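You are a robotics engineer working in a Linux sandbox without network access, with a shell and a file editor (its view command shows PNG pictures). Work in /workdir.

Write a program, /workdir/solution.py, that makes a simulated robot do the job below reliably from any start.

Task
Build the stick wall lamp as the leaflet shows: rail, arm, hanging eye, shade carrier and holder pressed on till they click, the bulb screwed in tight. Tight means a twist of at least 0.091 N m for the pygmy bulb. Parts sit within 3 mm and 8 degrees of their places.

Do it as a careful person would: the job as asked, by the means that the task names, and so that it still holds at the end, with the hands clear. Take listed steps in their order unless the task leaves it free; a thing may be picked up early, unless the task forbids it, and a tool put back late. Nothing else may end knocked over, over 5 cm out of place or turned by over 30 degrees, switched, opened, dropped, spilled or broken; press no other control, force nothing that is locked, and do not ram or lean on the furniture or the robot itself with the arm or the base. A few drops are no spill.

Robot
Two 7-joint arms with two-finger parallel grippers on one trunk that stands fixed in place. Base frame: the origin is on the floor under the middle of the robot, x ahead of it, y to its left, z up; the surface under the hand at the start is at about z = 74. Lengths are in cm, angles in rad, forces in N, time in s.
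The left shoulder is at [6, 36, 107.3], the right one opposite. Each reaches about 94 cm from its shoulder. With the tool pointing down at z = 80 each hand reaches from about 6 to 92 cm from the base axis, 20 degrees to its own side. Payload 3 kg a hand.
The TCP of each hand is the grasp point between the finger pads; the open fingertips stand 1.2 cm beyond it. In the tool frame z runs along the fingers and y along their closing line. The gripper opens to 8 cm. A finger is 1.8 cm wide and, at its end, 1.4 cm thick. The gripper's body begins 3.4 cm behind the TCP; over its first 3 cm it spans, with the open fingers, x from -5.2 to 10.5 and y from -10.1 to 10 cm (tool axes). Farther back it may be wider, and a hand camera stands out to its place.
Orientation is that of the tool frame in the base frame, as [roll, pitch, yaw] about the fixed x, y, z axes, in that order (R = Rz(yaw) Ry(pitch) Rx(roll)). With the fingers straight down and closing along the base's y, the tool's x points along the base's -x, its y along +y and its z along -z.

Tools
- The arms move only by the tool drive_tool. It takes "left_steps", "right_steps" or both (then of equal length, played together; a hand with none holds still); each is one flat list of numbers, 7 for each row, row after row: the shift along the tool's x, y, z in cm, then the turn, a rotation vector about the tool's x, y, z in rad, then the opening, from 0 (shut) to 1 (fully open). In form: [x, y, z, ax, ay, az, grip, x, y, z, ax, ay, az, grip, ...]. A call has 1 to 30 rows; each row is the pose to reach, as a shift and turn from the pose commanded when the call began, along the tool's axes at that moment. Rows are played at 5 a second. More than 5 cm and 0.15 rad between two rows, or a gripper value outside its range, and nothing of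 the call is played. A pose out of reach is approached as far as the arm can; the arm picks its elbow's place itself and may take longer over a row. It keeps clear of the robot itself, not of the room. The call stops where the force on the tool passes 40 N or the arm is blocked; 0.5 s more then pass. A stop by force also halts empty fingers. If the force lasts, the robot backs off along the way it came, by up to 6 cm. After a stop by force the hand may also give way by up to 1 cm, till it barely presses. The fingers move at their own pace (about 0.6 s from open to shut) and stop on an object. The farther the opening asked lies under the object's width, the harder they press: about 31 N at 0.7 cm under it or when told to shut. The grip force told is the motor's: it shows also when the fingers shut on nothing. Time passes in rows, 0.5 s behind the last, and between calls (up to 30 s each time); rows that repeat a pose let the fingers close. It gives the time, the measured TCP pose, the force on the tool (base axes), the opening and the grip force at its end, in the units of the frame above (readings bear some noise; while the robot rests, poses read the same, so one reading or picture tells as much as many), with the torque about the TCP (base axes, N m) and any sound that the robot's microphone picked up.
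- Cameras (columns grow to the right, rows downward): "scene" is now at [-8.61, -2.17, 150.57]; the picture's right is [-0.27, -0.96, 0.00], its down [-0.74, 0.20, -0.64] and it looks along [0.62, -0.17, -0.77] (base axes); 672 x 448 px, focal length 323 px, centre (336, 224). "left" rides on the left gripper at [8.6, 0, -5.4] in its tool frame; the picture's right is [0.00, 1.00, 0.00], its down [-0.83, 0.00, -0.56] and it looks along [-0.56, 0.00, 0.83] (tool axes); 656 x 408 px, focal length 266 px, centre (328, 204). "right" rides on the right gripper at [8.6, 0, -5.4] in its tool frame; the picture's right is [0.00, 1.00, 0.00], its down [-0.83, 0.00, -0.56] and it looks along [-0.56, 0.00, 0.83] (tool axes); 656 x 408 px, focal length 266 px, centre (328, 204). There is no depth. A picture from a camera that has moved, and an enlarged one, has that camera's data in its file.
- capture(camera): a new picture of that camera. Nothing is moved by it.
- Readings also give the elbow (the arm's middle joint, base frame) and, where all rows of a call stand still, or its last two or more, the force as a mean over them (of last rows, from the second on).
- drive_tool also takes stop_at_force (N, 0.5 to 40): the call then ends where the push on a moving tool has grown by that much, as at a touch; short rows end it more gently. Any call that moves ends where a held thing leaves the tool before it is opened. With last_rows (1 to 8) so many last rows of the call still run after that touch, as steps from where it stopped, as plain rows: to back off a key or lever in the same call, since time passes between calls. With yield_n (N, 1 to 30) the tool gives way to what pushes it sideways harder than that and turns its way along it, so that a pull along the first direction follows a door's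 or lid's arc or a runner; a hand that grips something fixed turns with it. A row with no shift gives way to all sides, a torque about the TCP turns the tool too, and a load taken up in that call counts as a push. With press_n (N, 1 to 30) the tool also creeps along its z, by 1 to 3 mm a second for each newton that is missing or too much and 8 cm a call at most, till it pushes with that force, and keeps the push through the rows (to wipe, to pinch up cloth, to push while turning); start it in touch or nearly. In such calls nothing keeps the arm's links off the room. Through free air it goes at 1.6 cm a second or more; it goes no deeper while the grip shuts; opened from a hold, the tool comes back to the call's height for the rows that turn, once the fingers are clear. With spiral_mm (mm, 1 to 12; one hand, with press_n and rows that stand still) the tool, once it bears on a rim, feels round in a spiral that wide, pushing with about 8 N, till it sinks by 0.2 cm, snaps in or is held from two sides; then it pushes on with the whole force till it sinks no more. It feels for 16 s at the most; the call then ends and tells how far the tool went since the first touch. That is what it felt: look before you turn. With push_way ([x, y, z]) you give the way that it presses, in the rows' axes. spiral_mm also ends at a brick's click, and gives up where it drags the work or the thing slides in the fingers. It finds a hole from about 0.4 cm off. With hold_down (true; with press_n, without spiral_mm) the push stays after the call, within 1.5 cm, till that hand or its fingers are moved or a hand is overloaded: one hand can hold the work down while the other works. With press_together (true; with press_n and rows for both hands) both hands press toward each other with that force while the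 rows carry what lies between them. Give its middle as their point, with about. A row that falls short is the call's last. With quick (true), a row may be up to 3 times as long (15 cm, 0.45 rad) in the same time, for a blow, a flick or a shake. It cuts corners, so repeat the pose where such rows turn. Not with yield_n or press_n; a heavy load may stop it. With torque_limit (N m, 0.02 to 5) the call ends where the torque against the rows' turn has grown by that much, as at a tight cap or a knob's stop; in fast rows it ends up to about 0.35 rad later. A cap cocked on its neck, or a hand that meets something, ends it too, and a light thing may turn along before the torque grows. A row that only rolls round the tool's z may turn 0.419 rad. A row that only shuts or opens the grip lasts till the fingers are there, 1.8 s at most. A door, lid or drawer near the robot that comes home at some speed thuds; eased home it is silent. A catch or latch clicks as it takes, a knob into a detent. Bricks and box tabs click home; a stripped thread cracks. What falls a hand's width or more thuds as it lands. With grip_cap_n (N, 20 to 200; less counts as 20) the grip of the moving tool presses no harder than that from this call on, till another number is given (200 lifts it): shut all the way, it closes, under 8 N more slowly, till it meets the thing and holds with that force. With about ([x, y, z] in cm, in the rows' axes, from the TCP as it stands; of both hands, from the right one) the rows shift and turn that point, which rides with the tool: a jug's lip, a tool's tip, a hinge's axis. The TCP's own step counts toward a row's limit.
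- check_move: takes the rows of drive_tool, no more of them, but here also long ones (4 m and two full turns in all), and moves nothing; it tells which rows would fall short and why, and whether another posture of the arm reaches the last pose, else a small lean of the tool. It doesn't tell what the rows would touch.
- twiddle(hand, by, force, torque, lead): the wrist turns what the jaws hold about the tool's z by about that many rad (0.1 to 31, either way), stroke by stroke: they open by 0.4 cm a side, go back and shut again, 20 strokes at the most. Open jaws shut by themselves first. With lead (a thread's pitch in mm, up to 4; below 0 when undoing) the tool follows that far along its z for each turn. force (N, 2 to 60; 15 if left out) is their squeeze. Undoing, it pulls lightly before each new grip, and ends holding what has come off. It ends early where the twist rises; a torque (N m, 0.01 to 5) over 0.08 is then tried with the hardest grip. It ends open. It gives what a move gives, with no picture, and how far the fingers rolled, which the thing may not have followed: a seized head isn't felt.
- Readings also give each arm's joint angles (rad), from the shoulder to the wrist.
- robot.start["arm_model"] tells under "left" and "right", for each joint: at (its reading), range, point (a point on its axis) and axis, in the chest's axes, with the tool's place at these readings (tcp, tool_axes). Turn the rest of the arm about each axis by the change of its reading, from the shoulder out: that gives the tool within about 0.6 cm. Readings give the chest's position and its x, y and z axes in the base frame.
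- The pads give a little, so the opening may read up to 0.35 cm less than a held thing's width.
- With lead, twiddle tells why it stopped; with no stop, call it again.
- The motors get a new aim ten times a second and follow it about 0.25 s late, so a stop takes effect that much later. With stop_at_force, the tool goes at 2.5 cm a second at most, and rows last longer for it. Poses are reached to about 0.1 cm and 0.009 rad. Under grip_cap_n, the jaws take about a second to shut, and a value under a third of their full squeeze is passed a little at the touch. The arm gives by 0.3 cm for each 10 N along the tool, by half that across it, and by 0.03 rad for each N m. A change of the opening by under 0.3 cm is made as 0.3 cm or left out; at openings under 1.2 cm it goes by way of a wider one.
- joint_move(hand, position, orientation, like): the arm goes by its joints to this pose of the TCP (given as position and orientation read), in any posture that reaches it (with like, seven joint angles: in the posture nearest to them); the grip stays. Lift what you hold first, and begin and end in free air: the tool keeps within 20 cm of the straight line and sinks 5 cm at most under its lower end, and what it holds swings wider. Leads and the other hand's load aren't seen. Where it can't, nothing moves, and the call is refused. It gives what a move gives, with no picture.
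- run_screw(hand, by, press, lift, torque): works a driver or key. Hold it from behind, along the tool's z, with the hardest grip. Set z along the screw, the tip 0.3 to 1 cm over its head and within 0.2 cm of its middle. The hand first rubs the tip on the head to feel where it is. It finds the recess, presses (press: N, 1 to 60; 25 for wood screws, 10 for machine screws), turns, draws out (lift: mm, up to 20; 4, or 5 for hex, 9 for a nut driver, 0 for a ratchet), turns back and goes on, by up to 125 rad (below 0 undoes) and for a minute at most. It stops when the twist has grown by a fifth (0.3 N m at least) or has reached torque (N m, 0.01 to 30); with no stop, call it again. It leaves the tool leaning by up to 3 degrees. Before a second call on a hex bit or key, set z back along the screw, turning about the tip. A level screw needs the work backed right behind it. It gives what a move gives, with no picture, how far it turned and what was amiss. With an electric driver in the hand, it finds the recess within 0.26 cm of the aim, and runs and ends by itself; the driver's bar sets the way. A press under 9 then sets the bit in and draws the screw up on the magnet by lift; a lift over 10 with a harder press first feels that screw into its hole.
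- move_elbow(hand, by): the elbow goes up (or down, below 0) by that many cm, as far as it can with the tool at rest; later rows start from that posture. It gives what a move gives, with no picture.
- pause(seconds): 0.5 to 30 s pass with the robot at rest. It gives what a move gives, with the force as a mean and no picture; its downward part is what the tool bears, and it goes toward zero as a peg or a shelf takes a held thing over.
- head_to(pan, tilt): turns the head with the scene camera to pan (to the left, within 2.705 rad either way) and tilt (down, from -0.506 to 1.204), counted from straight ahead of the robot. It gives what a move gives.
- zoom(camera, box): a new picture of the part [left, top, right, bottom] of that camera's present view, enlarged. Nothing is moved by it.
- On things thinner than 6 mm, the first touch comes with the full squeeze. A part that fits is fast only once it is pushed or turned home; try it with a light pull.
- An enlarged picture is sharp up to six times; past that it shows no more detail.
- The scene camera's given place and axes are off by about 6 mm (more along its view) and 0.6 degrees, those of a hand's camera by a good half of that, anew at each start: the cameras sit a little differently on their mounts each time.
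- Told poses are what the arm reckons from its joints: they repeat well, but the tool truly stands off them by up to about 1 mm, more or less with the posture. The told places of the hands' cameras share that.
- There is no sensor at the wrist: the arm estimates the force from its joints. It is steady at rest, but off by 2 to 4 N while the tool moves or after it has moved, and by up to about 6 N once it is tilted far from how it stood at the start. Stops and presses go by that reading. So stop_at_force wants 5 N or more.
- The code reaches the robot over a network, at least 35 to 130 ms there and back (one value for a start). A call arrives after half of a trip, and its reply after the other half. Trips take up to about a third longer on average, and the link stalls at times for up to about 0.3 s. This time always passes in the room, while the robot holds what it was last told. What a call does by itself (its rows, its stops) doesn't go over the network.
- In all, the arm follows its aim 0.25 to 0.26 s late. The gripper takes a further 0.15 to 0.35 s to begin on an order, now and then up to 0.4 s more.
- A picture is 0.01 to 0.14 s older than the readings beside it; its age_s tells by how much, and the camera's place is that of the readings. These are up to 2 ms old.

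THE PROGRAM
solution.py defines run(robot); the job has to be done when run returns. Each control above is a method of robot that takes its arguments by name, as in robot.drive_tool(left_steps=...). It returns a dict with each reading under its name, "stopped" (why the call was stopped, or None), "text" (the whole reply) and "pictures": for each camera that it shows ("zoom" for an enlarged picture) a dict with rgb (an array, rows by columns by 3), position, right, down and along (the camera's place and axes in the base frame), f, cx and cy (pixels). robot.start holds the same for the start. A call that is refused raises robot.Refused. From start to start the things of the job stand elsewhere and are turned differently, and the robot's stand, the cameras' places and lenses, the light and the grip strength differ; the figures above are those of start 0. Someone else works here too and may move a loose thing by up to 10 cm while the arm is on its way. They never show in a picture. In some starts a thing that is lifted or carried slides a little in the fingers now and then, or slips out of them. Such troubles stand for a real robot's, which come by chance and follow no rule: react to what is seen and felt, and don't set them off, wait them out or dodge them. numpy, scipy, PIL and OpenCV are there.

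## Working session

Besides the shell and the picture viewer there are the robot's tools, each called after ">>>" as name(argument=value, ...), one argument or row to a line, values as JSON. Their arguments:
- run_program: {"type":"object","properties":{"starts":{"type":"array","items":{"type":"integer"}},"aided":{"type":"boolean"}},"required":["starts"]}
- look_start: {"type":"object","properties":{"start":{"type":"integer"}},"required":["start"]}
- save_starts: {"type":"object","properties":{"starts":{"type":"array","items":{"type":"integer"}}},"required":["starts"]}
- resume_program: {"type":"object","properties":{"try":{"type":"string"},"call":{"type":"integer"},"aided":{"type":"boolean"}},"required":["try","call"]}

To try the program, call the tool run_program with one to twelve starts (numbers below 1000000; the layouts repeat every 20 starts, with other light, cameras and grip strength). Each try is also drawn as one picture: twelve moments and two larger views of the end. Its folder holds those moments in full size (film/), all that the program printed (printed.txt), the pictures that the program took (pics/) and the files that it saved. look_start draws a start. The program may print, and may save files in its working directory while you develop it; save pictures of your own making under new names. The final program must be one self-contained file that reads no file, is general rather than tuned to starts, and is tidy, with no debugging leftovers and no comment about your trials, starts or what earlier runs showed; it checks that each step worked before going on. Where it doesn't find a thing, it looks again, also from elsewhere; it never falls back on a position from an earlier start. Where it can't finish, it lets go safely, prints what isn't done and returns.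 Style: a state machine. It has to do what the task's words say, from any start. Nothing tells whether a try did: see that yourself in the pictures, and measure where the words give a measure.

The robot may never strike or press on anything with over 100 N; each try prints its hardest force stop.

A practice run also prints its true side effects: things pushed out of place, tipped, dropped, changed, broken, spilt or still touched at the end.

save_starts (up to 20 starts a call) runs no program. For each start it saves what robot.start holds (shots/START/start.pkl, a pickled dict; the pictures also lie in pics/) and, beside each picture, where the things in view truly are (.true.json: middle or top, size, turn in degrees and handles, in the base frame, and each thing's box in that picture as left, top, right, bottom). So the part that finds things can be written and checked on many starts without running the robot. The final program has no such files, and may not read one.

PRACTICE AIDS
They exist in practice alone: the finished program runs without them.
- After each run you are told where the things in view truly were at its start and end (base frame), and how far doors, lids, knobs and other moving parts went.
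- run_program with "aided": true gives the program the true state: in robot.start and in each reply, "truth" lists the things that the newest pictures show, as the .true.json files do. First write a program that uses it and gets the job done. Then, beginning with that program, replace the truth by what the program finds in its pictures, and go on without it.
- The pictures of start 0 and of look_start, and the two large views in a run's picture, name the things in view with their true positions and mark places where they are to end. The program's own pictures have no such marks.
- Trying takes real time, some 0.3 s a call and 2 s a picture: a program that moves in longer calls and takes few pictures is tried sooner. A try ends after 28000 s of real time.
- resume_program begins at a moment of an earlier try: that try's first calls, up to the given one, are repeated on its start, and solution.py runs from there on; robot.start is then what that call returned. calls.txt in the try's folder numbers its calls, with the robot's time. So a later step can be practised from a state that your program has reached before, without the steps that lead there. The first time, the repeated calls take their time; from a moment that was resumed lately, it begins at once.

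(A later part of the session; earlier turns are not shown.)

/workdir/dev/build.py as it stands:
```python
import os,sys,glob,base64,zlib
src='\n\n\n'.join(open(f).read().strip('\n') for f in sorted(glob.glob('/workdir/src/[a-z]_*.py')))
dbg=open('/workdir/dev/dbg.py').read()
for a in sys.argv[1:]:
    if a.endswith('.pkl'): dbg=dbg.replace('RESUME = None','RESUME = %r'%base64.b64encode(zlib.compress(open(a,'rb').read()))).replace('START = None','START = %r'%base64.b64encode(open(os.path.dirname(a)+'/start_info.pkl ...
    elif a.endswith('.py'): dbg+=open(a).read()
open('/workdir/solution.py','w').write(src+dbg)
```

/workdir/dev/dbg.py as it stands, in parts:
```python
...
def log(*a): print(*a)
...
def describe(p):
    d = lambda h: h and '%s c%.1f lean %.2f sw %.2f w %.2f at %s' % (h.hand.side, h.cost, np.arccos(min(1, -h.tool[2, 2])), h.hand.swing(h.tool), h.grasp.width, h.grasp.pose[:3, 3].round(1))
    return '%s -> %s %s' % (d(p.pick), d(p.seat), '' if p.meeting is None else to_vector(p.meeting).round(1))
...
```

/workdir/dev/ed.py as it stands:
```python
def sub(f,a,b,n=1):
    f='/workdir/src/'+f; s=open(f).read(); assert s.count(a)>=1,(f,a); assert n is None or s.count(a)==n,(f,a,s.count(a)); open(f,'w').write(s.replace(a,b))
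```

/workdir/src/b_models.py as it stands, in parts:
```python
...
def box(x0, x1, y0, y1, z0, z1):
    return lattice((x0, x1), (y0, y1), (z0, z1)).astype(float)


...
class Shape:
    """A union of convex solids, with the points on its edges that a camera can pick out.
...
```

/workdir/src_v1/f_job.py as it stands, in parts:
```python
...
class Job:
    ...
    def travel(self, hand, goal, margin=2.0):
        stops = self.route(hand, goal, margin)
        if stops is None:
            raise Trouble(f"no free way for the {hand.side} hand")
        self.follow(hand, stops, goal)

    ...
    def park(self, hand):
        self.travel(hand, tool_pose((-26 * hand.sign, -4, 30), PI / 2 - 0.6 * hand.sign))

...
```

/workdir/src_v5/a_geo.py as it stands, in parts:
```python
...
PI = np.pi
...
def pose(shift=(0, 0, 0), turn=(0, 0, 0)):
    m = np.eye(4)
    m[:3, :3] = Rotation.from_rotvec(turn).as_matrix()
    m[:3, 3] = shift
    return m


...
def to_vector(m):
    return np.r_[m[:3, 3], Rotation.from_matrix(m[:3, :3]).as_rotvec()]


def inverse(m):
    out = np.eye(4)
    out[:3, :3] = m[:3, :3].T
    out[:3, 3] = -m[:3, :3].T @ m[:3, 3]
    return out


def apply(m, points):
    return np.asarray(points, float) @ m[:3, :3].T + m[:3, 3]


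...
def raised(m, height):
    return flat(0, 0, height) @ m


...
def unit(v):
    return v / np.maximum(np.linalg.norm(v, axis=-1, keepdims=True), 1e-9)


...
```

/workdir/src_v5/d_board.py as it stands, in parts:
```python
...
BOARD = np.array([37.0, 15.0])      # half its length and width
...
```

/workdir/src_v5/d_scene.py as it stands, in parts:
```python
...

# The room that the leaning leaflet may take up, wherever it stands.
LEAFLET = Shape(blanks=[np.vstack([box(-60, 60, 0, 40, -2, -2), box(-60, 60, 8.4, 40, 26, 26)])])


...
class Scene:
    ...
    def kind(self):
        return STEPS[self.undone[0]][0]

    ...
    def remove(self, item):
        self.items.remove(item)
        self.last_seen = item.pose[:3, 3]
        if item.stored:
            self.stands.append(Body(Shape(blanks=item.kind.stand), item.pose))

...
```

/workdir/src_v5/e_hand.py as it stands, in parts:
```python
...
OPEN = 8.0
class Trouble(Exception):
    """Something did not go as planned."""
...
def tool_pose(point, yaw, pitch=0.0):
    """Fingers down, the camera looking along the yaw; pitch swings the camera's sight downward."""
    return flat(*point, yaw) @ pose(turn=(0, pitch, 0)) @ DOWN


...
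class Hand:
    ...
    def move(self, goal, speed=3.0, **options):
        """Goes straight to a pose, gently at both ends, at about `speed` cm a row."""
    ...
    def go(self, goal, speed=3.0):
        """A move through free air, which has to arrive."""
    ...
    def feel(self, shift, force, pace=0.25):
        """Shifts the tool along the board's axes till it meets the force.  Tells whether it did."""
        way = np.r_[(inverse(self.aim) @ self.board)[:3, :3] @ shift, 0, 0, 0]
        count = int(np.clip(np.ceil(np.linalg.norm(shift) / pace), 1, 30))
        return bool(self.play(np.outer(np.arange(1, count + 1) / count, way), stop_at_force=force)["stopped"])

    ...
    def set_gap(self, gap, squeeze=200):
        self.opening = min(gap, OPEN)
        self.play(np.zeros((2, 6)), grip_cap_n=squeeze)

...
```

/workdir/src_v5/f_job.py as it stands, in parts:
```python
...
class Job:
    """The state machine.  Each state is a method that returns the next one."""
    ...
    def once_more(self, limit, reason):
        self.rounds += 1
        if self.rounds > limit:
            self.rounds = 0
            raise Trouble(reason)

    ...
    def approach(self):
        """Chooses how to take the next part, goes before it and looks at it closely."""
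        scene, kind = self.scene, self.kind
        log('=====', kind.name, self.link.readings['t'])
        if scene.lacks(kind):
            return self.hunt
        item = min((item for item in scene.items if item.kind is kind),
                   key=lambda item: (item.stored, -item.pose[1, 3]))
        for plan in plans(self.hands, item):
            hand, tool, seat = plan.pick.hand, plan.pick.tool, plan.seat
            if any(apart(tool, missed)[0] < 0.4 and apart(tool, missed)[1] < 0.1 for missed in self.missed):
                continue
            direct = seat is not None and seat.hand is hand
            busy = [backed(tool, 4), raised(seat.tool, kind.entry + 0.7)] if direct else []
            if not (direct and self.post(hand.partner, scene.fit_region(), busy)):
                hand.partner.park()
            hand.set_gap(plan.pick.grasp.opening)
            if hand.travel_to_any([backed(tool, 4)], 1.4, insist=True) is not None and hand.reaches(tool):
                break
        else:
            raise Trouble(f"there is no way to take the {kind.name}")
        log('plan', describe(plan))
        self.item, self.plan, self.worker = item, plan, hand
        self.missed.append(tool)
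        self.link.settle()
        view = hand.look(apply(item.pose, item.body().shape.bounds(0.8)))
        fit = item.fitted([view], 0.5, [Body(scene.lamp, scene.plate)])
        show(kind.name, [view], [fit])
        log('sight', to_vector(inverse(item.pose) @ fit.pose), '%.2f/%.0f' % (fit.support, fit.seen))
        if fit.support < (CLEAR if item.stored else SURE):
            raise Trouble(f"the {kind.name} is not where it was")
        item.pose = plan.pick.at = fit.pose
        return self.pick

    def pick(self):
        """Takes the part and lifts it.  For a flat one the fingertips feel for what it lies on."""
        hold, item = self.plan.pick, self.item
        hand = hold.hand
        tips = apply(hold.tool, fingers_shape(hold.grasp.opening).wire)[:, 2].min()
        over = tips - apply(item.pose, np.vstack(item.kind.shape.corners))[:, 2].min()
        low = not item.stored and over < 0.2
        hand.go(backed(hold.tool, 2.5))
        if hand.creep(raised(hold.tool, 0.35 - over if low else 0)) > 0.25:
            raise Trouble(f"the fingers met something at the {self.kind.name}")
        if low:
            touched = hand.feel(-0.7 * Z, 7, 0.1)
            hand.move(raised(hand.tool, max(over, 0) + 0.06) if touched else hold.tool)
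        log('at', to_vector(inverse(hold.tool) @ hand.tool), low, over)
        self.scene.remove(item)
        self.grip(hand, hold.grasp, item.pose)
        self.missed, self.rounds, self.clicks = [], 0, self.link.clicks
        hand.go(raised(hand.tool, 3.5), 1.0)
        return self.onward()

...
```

```bash
cd /workdir && for r in 033_start16 033_start17 036_start5; do echo "## $r"; awk '/shade slipped out/{on=1} on' runs/$r/printed.txt | grep "closer\|Setback\|built\|Not done" | cut -c1-130 | head -8; done; echo; grep -h -A60 "FORCED shade" runs/0[34]*/printed.txt | grep "FORCED shade\|closer" | cut -c1-100 | awk '/FORCED/{printf "\n%s", $0} /closer/{printf " ->%s", substr($0,9)}' | cut -c1-200
```

```text
## 033_start16
Setback: the shade slipped out of the right hand
  closer [24.222  5.243  0.039  0.001  0.001 -1.179] 0.58/1446
Setback: the shade slipped out of the right hand
  closer [12.003  3.839  0.428  0.201  0.038  2.728] 0.58/1503
The lamp is built.
## 033_start17
Setback: the shade slipped out of the right hand
  closer [29.466  5.528  0.002 -0.     0.001 -0.003] 0.66/1445
Setback: the braces cannot be reached
The lamp is built.
## 036_start5
Setback: the shade slipped out of the right hand
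  closer [ 1.211 20.387  0.826 -0.109  1.572  0.121] 0.52/1845
  closer [ 1.24  20.346  0.813 -1.532  0.872 -1.384] 0.59/1861
Setback: there is no way to take the shade
  closer [ 1.248 21.018  0.891 -0.212  1.521 -0.001] 0.34/1831
  closer [ 1.251 20.315  0.871 -0.115  1.571  0.116] 0.64/1839
Setback: there is no way to take the shade
  closer [12.49  22.535  1.281 -2.184 -0.354  2.206] 0.38/1890


FORCED shade carrier [11.904 -4.669  3.498] call 470 -> [11.917 -4.653  0.005  0.001 -0.001  1.571] 0.72/541
FORCED shade carrier [-1.293  1.006 13.504] call 343 -> [-1.01  -1.785  3.225 -2.72  -1.57   0.003] 0.68/321
FORCED shade carrier [12.039 -4.51   3.6  ] call 823 -> [12.638 -3.656  0.659  0.44   0.438  1.516] 0.50/494 -> [12.637 -3.651  0.639  0.003  0.56  -0.011] 0.54/492 -> [12.611 -3.641  0.66  -0.436  0.
FORCED shade [18.594  4.377  3.495] call 698 -> [18.898  4.468  0.106 -0.    -0.001  1.813] 0.56/1474
FORCED shade carrier [12.    -4.616  3.463] call 379 -> [11.993 -4.579  0.022 -0.001  0.002 -1.565] 0.72/539 -> [22.179 -5.459  0.019  0.003  0.007  2.378] 0.60/135
FORCED shade carrier [10.84  -4.034 10.016] call 367 -> [11.177 -4.921  0.55  -0.016  0.871 -2.981] 0.68/539
FORCED shade [28.603  5.351  3.452] call 619 -> [28.991  5.388  0.298  0.083 -0.079 -1.161] 0.66/1478
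FORCED shade carrier [11.906 -4.42   3.521] call 388 -> [11.93  -4.63  -0.02   0.001 -0.001  0.001] 0.70/540 -> [ 5.52   3.199  0.672 -0.003 -0.004 -3.054] 0.58/234
FORCED shade carrier [10.887 -4.053  6.902] call 518 -> [11.693 -3.807  0.468 -0.07   0.83  -2.858] 0.68/546
FORCED shade carrier [-0.421  0.421 13.414] call 522 -> [ 2.2   -2.225  1.325  0.552  0.7   -1.254] 0.67/525
FORCED shade [15.286  3.962  3.411] call 587 -> [-0.074 18.709  0.907  0.968  1.319  0.849] 0.66/1854 -> [-0.066 18.726  0.928  1.25   1.145  1.144] 0.63/1865 -> [11.251 17.679  0.998 -1.99  -0.306  1
FORCED shade carrier [13.585 -5.29   3.499] call 223 -> [13.577 -5.305  0.01  -0.    -0.     1.57 ] 0.83/540
FORCED shade [26.154  5.142  3.49 ] call 598 -> [26.067  5.158  0.336  0.062 -0.108 -0.815] 0.67/1507
FORCED shade carrier [ 1.464  0.277 13.43 ] call 477 -> [ 1.375  0.395  0.57  -0.001  0.001 -0.011] 0.72/536
FORCED shade [28.687  5.431  3.412] call 725 -> [28.992  5.433  0.324 -0.011 -0.113  0.439] 0.56/1481
FORCED shade [11.979  3.899 12.568] call 689 -> [16.265  3.725  4.475 -1.316  1.33  -1.14 ] 0.60/2117
FORCED shade [12.574  3.713  3.454] call 587 -> [12.776  3.728  0.317  0.162  0.029  2.731] 0.60/1485
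FORCED shade [ 6.29  2.77 25.23] call 620 -> [19.434 18.195  0.916  0.251 -1.553 -0.243] 0.58/1824 -> [ 8.082 18.157  0.948 -0.978  1.339 -0.97 ] 0.64/1835 -> [19.452 18.193  0.978  0.249 -1.553 -0.24
FORCED shade [26.149  5.204  3.505] call 774 -> [26.209  5.206  0.31   0.038 -0.116 -0.392] 0.56/1509
FORCED shade [18.687  4.329  3.594] call 674 -> [18.969  4.426 -0.006  0.001 -0.001  2.563] 0.63/1448
```

```bash
cd /workdir; ls runs/048_start73 | grep "st_.*_8_" | sort -t_ -k2 -n | sed -n 1,16p | tr '\n' ' '; awk '/FORCED shade/{on=1} on' runs/048_start73/printed.txt | cut -c1-150 | head -16; cat src/a_geo.py | sed -n 1,101p | grep -n "^def " 
```

```text
st_559_8_steady.pkl st_577_8_tighten.pkl st_594_8_approach.pkl st_607_8_pick.pkl st_611_8_carry.pkl st_620_8_recover.pkl st_621_8_search.pkl st_668_8_approach.pkl st_668_8_hunt.pkl st_710_8_approach.pkl st_710_8_recover.pkl st_711_8_search.pkl st_758_8_approach.pkl st_758_8_hunt.pkl st_799_8_approach.pkl st_799_8_recover.pkl FORCED shade [ 6.29  2.77 25.23] call 620
Setback: dropped on purpose
calib left 4 [45.197 -7.25  75.981 -0.001  0.    -1.601] [ 0.006  0.151 -0.225  0.003 -0.003 -0.003] 0.8255755673272538
calib right 4 [45.185 -7.236 76.027 -0.001  0.    -1.606] [ 0.038  0.213  0.235  0.006 -0.005  0.001] 0.9458220467904054
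search: lamp [-0.037  1.614  0.012 -0.001 -0.001 -0.01 ] 0.56
===== shade 1027.0
hunt shade [ 6.29  2.77 25.23] [[17.2, 19.2, -1.9], [6.3, 2.8, 0.0], [10.8, 18.4, -1.9], [1.6, 21.6, -1.9], [12.4, -21.6, -1.9], [-1.6, -26.4, -1.9]]
  spot [17.2 19.2 -1.9] 4 (array([ 8.063, 18.143,  0.954, -2.052,  0.322, -2.044]), '0.60/917')
  closer [19.434 18.195  0.916  0.251 -1.553 -0.243] 0.58/1824
===== shade 1114.5
Setback: there is no way to take the shade
calib left 4 [45.202 -7.258 75.957 -0.001  0.    -1.601] [-0.009  0.159 -0.19   0.003 -0.003 -0.003] 0.6038908462149168
calib right 4 [45.137 -7.2   76.007 -0.001  0.001 -1.605] [ 0.038  0.177  0.281  0.005 -0.004 -0.   ] 1.0408959306298913
search: lamp [-0.039  1.611  0.01  -0.001 -0.002 -0.01 ] 0.56
   shade 0.45/1256 [-0.045  0.189 -0.086  0.018  0.006  0.   ]
===== shade 1196.2
24:def pose(shift=(0, 0, 0), turn=(0, 0, 0)):
31:def flat(x, y, z=0.0, yaw=0.0):
35:def from_vector(v):
39:def to_vector(m):
43:def inverse(m):
50:def apply(m, points):
54:def apart(a, b):
60:def between(a, b, share):
64:def raised(m, height):
68:def backed(m, distance):
72:def aligning(a, b):
77:def axes_at(point, y, z):
85:def yaw_of(m):
89:def unit(v):
93:def lattice(*axes):
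97:def span(reach, step):
```

```bash
cd /workdir && python3 - <<'E'
exec(open('dev/ed.py').read())
sub('d_scene.py','''# The room that the leaning leaflet may take up, wherever it stands.
LEAFLET = Shape(blanks=[np.vstack([box(-60, 60, 0, 40, -2, -2), box(-60, 60, 8.4, 40, 26, 26)])])
''','''# The room that the leaning leaflet may take up, wherever it stands behind the board, and all that is farther back.
LEAFLET = Shape(blanks=[np.vstack([box(-34, 34, 0, 40, -2, -2), box(-34, 34, 8.4, 40, 26, 26)]),
                        box(-60, 60, 12, 40, -2, 26)])
''')
sub('f_job.py','''        item = min((item for item in scene.items if item.kind is kind),
                   key=lambda item: (item.stored, -item.pose[1, 3]))
''','''        item = self.item = min((item for item in scene.items if item.kind is kind),
                               key=lambda item: (item.stored, -item.pose[1, 3]))
''')
sub('f_job.py','''        else:
            raise Trouble(f"there is no way to take the {kind.name}")
        log('plan', describe(plan))
        self.item, self.plan, self.worker = item, plan, hand
''','''        else:
            x, y, _ = apply(item.pose, kind.shape.middle)
            if kind.round and abs(item.pose[0, 2]) > 0.8 and y > BOARD[1] and abs(x) < BOARD[0]:
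                return self.drag
            raise Trouble(f"there is no way to take the {kind.name}")
        log('plan', describe(plan))
        self.plan, self.worker = plan, hand
''')
sub('f_job.py','''    def pick(self):
''','''    def drag(self):
        """Draws a part that has rolled in between the board and the leaflet out lengthwise, under the fingertips."""
        item, shape = self.item, self.kind.shape
        self.once_more(3, f"the {self.kind.name} cannot be drawn clear")
        middle = apply(item.pose, shape.middle)
        way = unit(item.pose[:3, 2] * (1, 1, 0)) * np.sign(item.pose[0, 2] * middle[0])
        top = middle + (shape.middle[2] - 2) * way + shape.high[0] * Z
        hand = self.worker = self.hands[int(way[0] > 0)]
        hand.partner.park()
        hand.set_gap(0)
        hand.travel(tool_pose(top + 3 * Z, PI / 2), 1.2)
        if not hand.feel(-2.3 * Z, 7, 0.1):
            raise Trouble(f"the {self.kind.name} is not where it was")
        start, length = hand.tool, min(BOARD[0] + 1 - abs(top[0]), 2 / max(abs(way[1]), 0.08))
        log('drag', top, way, length, to_vector(start), self.link.readings[hand.side + '_force'])
        hand.move(pose(length * way) @ inverse(hand.board) @ hand.aim, 0.8, stop_at_force=12)
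        log('dragged', to_vector(hand.tool), self.link.readings[hand.side + '_force'])
        self.scene.remove(item)
        self.scene.last_seen = middle + (hand.tool - start)[:3, 3]
        hand.go(raised(hand.tool, 3), 0.5)
        hand.set_gap(OPEN)
        return self.search

    def pick(self):
''')
E
sed -n 705,712p runs/048_start73/calls.txt; python3 dev/build.py runs/048_start73/st_710_8_approach.pkl
```

```text
705 1108.5 s zoom
706 1108.7 s check_move
707 1112.1 s drive_tool
708 1113.3 s drive_tool
709 1114.5 s pause
710 1114.6 s zoom
711 1140.9 s pause
712 1141.0 s capture
```

>>> resume_program(
  try="048_start73",
  call=710,
  aided=true,
)

```text
start 73: the program ran to its end; ended at 2782 s after 874 calls; force stops 0; side effects: none; picture: runs/049_start73/film.png
truly, at the start (base frame, cm): slatted back plate middle [47.1, -7.3, 76.6], turned -92.0 degrees; triangle brace middle [46.2, 11.3, 79.1], turned -92.0 degrees; triangle brace middle [53.2, 11.1, 79.1], turned -92.0 degrees; drum shade middle [49.6, -36.9, 81.6], turned -92.0 degrees; notched rail middle [37.3, 13.6, 77.2], turned -92.0 degrees; forked arm middle [52.0, 21.6, 81.8], turned -92.0 degrees; hanging eye middle [41.6, 24.2, 76.5], turned -92.0 degrees; shade carrier middle [37.0, -25.9, 77.2], turned -92.0 degrees; ribbed bulb holder middle [49.0, -26.3, 78.1], turned -92.0 degrees; pygmy bulb middle [36.6, -36.4, 79.1], turned -92.0 degrees; green craft board middle [45.1, -7.2, 76.1], turned -92.0 degrees; stick wall lamp leaflet middle [75.1, -0.4, 87.3], turned -92.0 degrees
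truly, at the end (base frame, cm): slatted back plate middle [46.7, -7.2, 76.6], turned -92.0 degrees; triangle brace middle [45.8, -1.2, 79.7], turned -92.0 degrees; triangle brace middle [48.2, -1.2, 79.7], turned -92.0 degrees; drum shade middle [46.8, -3.2, 94.5], turned -24.0 degrees; notched rail middle [46.8, -5.9, 77.0], turned -92.0 degrees; forked arm middle [46.9, -3.2, 82.5], turned -92.0 degrees; hanging eye middle [47.2, 3.8, 77.1], turned -92.0 degrees; shade carrier middle [46.9, -3.2, 88.5], turned -92.0 degrees; ribbed bulb holder middle [46.9, -3.2, 91.1], turned -1.0 degrees; pygmy bulb middle [46.9, -3.2, 94.3], turned 140.0 degrees; green craft board middle [45.1, -7.2, 76.1], turned -92.0 degrees
.62 for 5.6
measure: slid [ 0.013 -0.044 -0.097  0.003  0.005  0.002] sup 0.83/196 lamp [-0.034  1.542  0.107 -0.002 -0.004 -0.   ] sup 0.60/185
off [-0.208 -0.005 10.333 -0.003 -0.    -0.009]
measure: slid [-0.003 -0.034  0.001 -0.    -0.     0.002] sup 0.84/190 lamp [-0.052  1.566  0.081 -0.002 -0.002  0.002] sup 0.71/126
off [-0.028  0.032  2.064 -0.003 -0.    -0.006]
in [-0.076 -0.041  0.015 -0.004  0.001 -0.006] [-0.1, 0.8, 0.7] 5
inspect (array([-0.019, -0.059, -0.002,  0.002,  0.003, -0.004]), '0.81/211') lamp [-0.054  1.553  0.002] 0.68
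inspect (array([-0.022, -0.004, -0.025,  0.002, -0.   ,  0.   ]), '0.81/40') (array([-0.013,  0.038,  0.   ,  0.133, -0.002, -0.001]), '0.82/54') lamp [-0.053  1.574 -0.009] 0.72
straighten [-5.692 -0.031  5.683  2.502  0.005  1.896]
   CHANGE call 1565 triangle brace [45.8, -1.1, 79.7] -92.0 0 was [48.2, -1.2, 79.7] -92.0 0
inspect (array([-0.033, -0.01 , -0.011,  0.   ,  0.002,  0.002]), '0.85/39') (array([-0.035,  0.029, -0.033,  0.001,  0.001, -0.   ]), '0.79/57') lamp [-0.099  1.554 -0.009] 0.74
The lamp is built.
--------------------------------------------------------------------------------------------------------------------------------------------------------------------------------------------------------------------------------------------------------------------------------------------------------------------------------------------------------------------------------------------------------------------------------------------------------------------------------------------------------------------------------------------------------------------------------------------------------------------------------------------------------------------------------------------------------------------------------------------------------------------------------------------------------------------------------------------------------------------------------------------------------------------------------------------------------------------------------------------------------------------------------------------------------------------------------------------------------------------------------------------------------------------------------------------------------------------------------------------------------------------------------------------------------------------------------------------------------------------------------------------------------------------------------------------------------
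real time 1712 cpu 804
```

```bash
cd /workdir && grep -v "^calib\|^search\|^---" runs/049_start73/printed.txt | cut -c1-170 | head -70
```

```text
===== shade 1114.6
drag [17.434 18.184  3.732] [ 1.     0.006 -0.   ] 20.56637498835237 [17.469 18.244  4.869  2.218 -2.225  0.002] [0.4, -0.4, 0.1]
dragged [38.07  18.278  4.865 -2.217  2.224 -0.   ] [0.6, 2.1, -1.4]
===== shade 1201.6
hunt shade [34.341 18.197  0.928] [[19.6, 20.4, -1.9], [34.3, 18.2, 0.0], [13.2, 19.2, -1.9], [22.0, 14.8, 0.0], [26.0, 20.0, -1.9], [2.0, 21.6, -1.9]]
  spot [19.6 20.4 -1.9] 4 (array([21.37 , 17.944,  0.952, -0.004, -1.569, -0.004]), '0.66/937')
  closer [ 9.976 17.993  0.959  1.213  1.206  1.205] 0.63/1853
===== shade 1289.4
drag [19.366 17.945  3.75 ] [ 1.    -0.005 -0.   ] 18.634281526658604 [19.326 18.007  4.868 -2.223  2.219 -0.001] [0.3, 0.0, -0.8]
dragged [37.993 17.858  4.741 -2.222  2.218  0.001] [-0.6, -0.2, -1.9]
===== shade 1399.0
hunt shade [34.339 17.814  0.824] [[22.8, 20.4, -1.9], [34.3, 17.8, 0.0], [16.4, 19.6, -1.9], [20.4, 14.8, 0.0], [27.2, 15.6, -1.9], [1.6, 21.6, -1.9]]
  spot [22.8 20.4 -1.9] 4 (array([24.248, 17.906,  0.936, -0.305, -1.546,  0.29 ]), '0.64/939')
  closer [24.248 17.896  0.912  2.012 -0.397 -2.022] 0.60/1875
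===== shade 1485.7
drag [22.248 17.915  3.728] [ 1.   -0.01 -0.  ] 15.75215602519323 [22.203 17.906  4.858  2.222 -2.219 -0.003] [0.0, -0.8, -1.2]
dragged [37.992 17.657  4.838  2.222 -2.219 -0.003] [0.4, 0.4, -2.1]
===== shade 1594.5
hunt shade [34.342 17.702  0.907] [[24.0, 20.8, -1.9], [34.3, 17.7, 0.0], [17.6, 20.0, -1.9], [22.8, 14.8, 0.0], [29.6, 17.6, -1.9], [11.2, 21.6, -1.9]]
  spot [24.  20.8 -1.9] 4 (array([25.632, 17.832,  0.933,  0.295, -1.552, -0.323]), '0.62/939')
  closer [14.236 18.05   0.913  1.502  0.978  1.482] 0.62/1865
===== shade 1682.0
Setback: the shade cannot be drawn clear
   shade 0.48/1257 [-0.008  0.079  0.001  0.002 -0.006  0.   ]
===== shade 1763.1
hunt shade [25.624 17.836  0.904] [[23.6, 20.8, -1.9], [25.6, 17.8, 0.0], [17.2, 19.6, -1.9], [29.2, 17.6, -1.9], [21.2, 14.8, 0.0], [10.8, 21.6, -1.9]]
  spot [23.6 20.8 -1.9] 4 (array([14.237, 18.07 ,  0.87 , -2.011,  0.422, -2.013]), '0.63/938')
  closer [14.235 18.081  0.861 -0.901  1.383 -0.926] 0.64/1853
===== shade 1850.8
drag [23.624 17.905  3.654] [ 1.    -0.019 -0.   ] 14.37628180308706 [23.582 17.941  4.853 -2.22   2.218 -0.003] [0.6, -0.8, -0.5]
dragged [37.933 17.617  4.774 -2.22   2.218 -0.003] [-0.6, 0.2, -1.8]
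===== shade 1955.4
hunt shade [34.28  17.65   0.775] [[26.8, 20.8, -1.9], [34.3, 17.7, 0.0], [20.4, 20.4, -1.9], [32.4, 17.6, -1.9], [25.6, 14.8, 0.0], [14.0, 20.8, -1.9]]
  spot [26.8 20.8 -1.9] 4 (array([16.85 , 18.177,  0.964, -2.01 ,  0.441, -2.026]), '0.65/949')
  closer [16.841 18.184  0.931 -0.89   1.393 -0.938] 0.64/1866
===== shade 2040.8
drag [26.225 17.847  3.726] [ 0.999 -0.036 -0.   ] 11.774943842406131 [26.198 17.869  4.767  2.219 -2.221  0.005] [0.2, -0.9, -0.9]
dragged [37.942 17.399  4.762  2.219 -2.221  0.005] [0.6, 0.2, -2.0]
===== shade 2146.8
hunt shade [34.277 17.51   0.921] [[28.8, 20.0, -1.9], [34.3, 17.5, 0.0], [22.4, 20.8, -1.9], [16.8, 17.6, -1.9], [32.0, 14.8, 0.0], [25.6, 14.8, 0.0]]
  spot [28.8 20.  -1.9] 4 (array([30.198, 17.76 ,  0.96 , -0.361, -1.534,  0.252]), '0.63/929')
  closer [18.838 18.554  0.948  0.962  1.329  0.864] 0.62/1837
===== shade 2233.8
drag [28.205 17.891  3.741] [ 0.998 -0.071 -0.   ] 9.795119849089513 [28.28  17.935  4.874 -2.223  2.216 -0.003] [-1.5, -0.5, -0.9]
dragged [38.065 17.102  4.811 -2.223  2.216 -0.003] [0.0, 0.9, -2.3]
===== shade 2339.1
hunt shade [34.305 17.318  0.878] [[31.2, 19.6, -1.9], [34.3, 17.3, 0.0], [24.8, 20.4, -1.9], [37.6, 20.0, -1.9], [27.2, 14.8, 0.0], [34.4, 14.4, 0.0]]
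  spot [31.2 19.6 -1.9] 4 (array([22.777, 20.592,  0.92 ,  1.925,  0.177,  1.817]), '0.64/921')
  closer [22.77  20.588  0.909  1.924  0.18   1.815] 0.65/1843
===== shade 2425.7
   check  row 4, 5, 6 (row 4: joint 2, 7 at its end (1 is at the shoulder); short by 0.1 cm and 0.367 rad; another posture of the arm reaches the last pose)
   check  row 4, 5, 6 (row 4: joint 2, 7 at its end (1 is at the shoulder); short by 0.1 cm and 0.279 rad; another posture of the arm reaches the last pose)
   check  row 4, 5, 6 (row 4: joint 2, 7 at its end (1 is at the shoulder); short by 0.5 cm and 0.367 rad; another posture of the arm reaches the last pose)
   check  row 4, 5, 6 (row 4: joint 2, 7 at its end (1 is at the shoulder); short by 0.1 cm and 0.367 rad; another posture of the arm reaches the last pose)
   check  row 4, 5, 6 (row 4: joint 2, 7 at its end (1 is at the shoulder); short by 0.1 cm and 0.297 rad; another posture of the arm reaches the last pose)
   check  row 4, 5, 6 (row 4: joint 2, 7 at its end (1 is at the shoulder); short by 0.4 cm and 0.384 rad; another posture of the arm reaches the last pose)
   check  row 4, 5, 6 (row 4: joint 2, 7 at its end (1 is at the shoulder); short by 0.1 cm and 0.367 rad; another posture of the arm reaches the last pose)
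   check  row 4, 5, 6 (row 4: joint 2, 7 at its end (1 is at the shoulder); short by 0.1 cm and 0.279 rad; another posture of the arm reaches the last pose)
   check  row 4, 5, 6 (row 4: joint 2, 7 at its end (1 is at the shoulder); short by 0.5 cm and 0.367 rad; another posture of the arm reaches the last pose)
plan right c5.8 lean 0.60 sw 0.71 w 5.60 at [ 0.5  0.3 10.6] -> None 
sight [ 0.039 -0.021  0.021 -0.002 -0.001 -0.   ] 0.63/66
at [ 0.062 -0.077  0.001 -0.001 -0.002 -0.001] False 1.8957957606207536
gap 5.59 for 5.6
===== shade 2546.4
hunt shade [23.99  -3.031  5.653] [[24.4, -2.8, 0.0], [30.8, -2.8, 0.0], [27.6, 2.8, 0.0], [18.0, -3.2, 0.0], [27.6, -8.4, 0.0]]
  spot [24.4 -2.8  0. ] 4 (array([24.062, -3.226, -0.009,  0.001, -0.002,  2.404]), '0.58/742')
  closer [24.053 -3.221 -0.024  0.001  0.002 -2.308] 0.59/1458
===== shade 2631.7
plan right c0.9 lean 0.00 sw 1.02 w 5.60 at [0.  0.  9.6] -> right c0.1 lean 0.00 sw 0.96 w 5.60 at [0.  0.  9.6] 
sight [ 0.062 -0.008  0.01   0.     0.    -0.004] 0.66/185
```

```bash
cd /workdir && python3 - <<'E'
exec(open('dev/ed.py').read())
sub('f_job.py','''        hand.move(pose(length * way) @ inverse(hand.board) @ hand.aim, 0.8, stop_at_force=12)
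''','''        hand.move(pose(length * way) @ start, 0.9, press_n=8)
''')
E
cat > dev/x10.py <<'E'

_pick0 = Job.pick
def _pick(self):
    print('STOP before pick'); return None
Job.pick = _pick
E
python3 dev/build.py runs/048_start73/st_710_8_approach.pkl dev/x10.py
```

```text
(no output)
```

>>> resume_program(
  try="048_start73",
  call=710,
  aided=true,
)

```text
start 73: the program ran to its end; ended at 1317 s after 106 calls; force stops 0; side effects: none; picture: runs/050_start73/film.png
truly, at the start (base frame, cm): slatted back plate middle [47.1, -7.3, 76.6], turned -92.0 degrees; triangle brace middle [46.2, 11.3, 79.1], turned -92.0 degrees; triangle brace middle [53.2, 11.1, 79.1], turned -92.0 degrees; drum shade middle [49.6, -36.9, 81.6], turned -92.0 degrees; notched rail middle [37.3, 13.6, 77.2], turned -92.0 degrees; forked arm middle [52.0, 21.6, 81.8], turned -92.0 degrees; hanging eye middle [41.6, 24.2, 76.5], turned -92.0 degrees; shade carrier middle [37.0, -25.9, 77.2], turned -92.0 degrees; ribbed bulb holder middle [49.0, -26.3, 78.1], turned -92.0 degrees; pygmy bulb middle [36.6, -36.4, 79.1], turned -92.0 degrees; green craft board middle [45.1, -7.2, 76.1], turned -92.0 degrees; stick wall lamp leaflet middle [75.1, -0.4, 87.3], turned -92.0 degrees
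truly, at the end (base frame, cm): slatted back plate middle [46.7, -7.2, 76.6], turned -92.0 degrees; triangle brace middle [45.4, -1.1, 79.7], turned -92.0 degrees; triangle brace middle [48.2, -1.2, 79.7], turned -92.0 degrees; drum shade middle [61.9, -42.1, 76.9], turned -2.0 degrees; notched rail middle [46.8, -5.9, 77.0], turned -92.0 degrees; forked arm middle [46.9, -3.2, 82.5], turned -92.0 degrees; hanging eye middle [47.2, 3.8, 77.1], turned -92.0 degrees; shade carrier middle [46.9, -3.2, 88.5], turned -92.0 degrees; ribbed bulb holder middle [46.9, -3.2, 91.1], turned -1.0 degrees; pygmy bulb middle [46.9, -3.1, 94.3], turned 140.0 degrees; green craft board middle [45.1, -7.2, 76.1], turned -92.0 degrees
1114.6
drag [17.434 18.184  3.732] [ 1.     0.006 -0.   ] 20.56637498835237 [17.45  18.194  4.879 -2.219  2.222  0.   ] [1.3, 0.0, -0.1]
dragged [37.835 18.43   4.826 -2.218  2.221  0.004] [0.3, 3.9, 9.2]
calib left 4 [45.205 -7.256 75.958 -0.001  0.    -1.601] [-0.017  0.177 -0.187  0.003 -0.003 -0.003] 0.9959522097158435
calib right 4 [45.218 -7.202 76.032 -0.001  0.    -1.606] [ 0.046  0.218  0.221  0.005 -0.004  0.001] 0.8576860283188716
search: lamp [-0.037  1.611  0.007 -0.001 -0.002 -0.01 ] 0.56
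===== shade 1198.1
hunt shade [34.123 18.4    0.879] [[31.6, 20.0, -1.9], [34.1, 18.4, 0.0], [38.0, 18.8, -1.9], [28.4, 14.8, 0.0], [25.2, 20.0, -1.9], [44.0, 21.2, -1.9]]
  spot [31.6 20.  -1.9] 4 (array([40.025, 18.021,  0.965,  0.045, -1.569, -0.035]), '0.64/931')
  closer [28.641 17.959  0.979  0.037  1.571  0.046] 0.64/1849
===== shade 1283.8
plan right c2.1 lean 0.30 sw 0.98 w 5.60 at [0.  0.  1.8] -> left c0.1 lean 0.00 sw 0.93 w 5.60 at [0.  0.  9.6] [18.8 -8.3 18.   0.8 -0.6 -2.3]
sight [-0.014 -0.017  0.004  0.     0.    -0.   ] 0.76/88
STOP before pick
--------------------------------------------------------------------------------------------------------------------------------------------------------------------------------------------------------------------------------------------------------------------------------------------------------------------------------------------------------------------------------------------------------------------------------------------------------------------------------------------------------------------------------------------------------------------------------------------------------------------------------------------------------------------------------------------------------------------------------------------------------------------------------------------------------------------------------------------------------------------------------------------------------------------------------------------------------------------------------------------------------------------------------------------------------------------------------------------------------------------------------------------------------------------------------------------------------------------------------------------------------------------------------------------------------------------------------------------------------------------------------------------------------------------------------------------------------
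real time 181 cpu 98
```

```bash
cd /workdir && grep -v "^calib\|^search\|^---" runs/050_start73/printed.txt | cut -c1-170 | head -40
```

```text
===== shade 1114.6
drag [17.434 18.184  3.732] [ 1.     0.006 -0.   ] 20.56637498835237 [17.45  18.194  4.879 -2.219  2.222  0.   ] [1.3, 0.0, -0.1]
dragged [37.835 18.43   4.826 -2.218  2.221  0.004] [0.3, 3.9, 9.2]
===== shade 1198.1
hunt shade [34.123 18.4    0.879] [[31.6, 20.0, -1.9], [34.1, 18.4, 0.0], [38.0, 18.8, -1.9], [28.4, 14.8, 0.0], [25.2, 20.0, -1.9], [44.0, 21.2, -1.9]]
  spot [31.6 20.  -1.9] 4 (array([40.025, 18.021,  0.965,  0.045, -1.569, -0.035]), '0.64/931')
  closer [28.641 17.959  0.979  0.037  1.571  0.046] 0.64/1849
===== shade 1283.8
plan right c2.1 lean 0.30 sw 0.98 w 5.60 at [0.  0.  1.8] -> left c0.1 lean 0.00 sw 0.93 w 5.60 at [0.  0.  9.6] [18.8 -8.3 18.   0.8 -0.6 -2.3]
sight [-0.014 -0.017  0.004  0.     0.    -0.   ] 0.76/88
STOP before pick
real time 181 cpu 98
```

```bash
cd /workdir && python3 dev/build.py runs/048_start73/st_710_8_approach.pkl && wc -l solution.py src/*.py && ls runs | tail -20
```

```text
  2385 solution.py
   101 src/a_geo.py
   307 src/b_models.py
   215 src/c_fit.py
   167 src/d_board.py
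   112 src/d_fallen.py
   111 src/d_scene.py
   387 src/e_hand.py
   206 src/e_plan.py
   650 src/f_job.py
  4641 total
046_start47
046_start56
047_start200
047_start201
047_start202
047_start203
047_start204
047_start205
047_start206
047_start207
047_start208
047_start209
048_start62
048_start66
048_start71
048_start73
048_start75
048_start78
049_start73
050_start73
```

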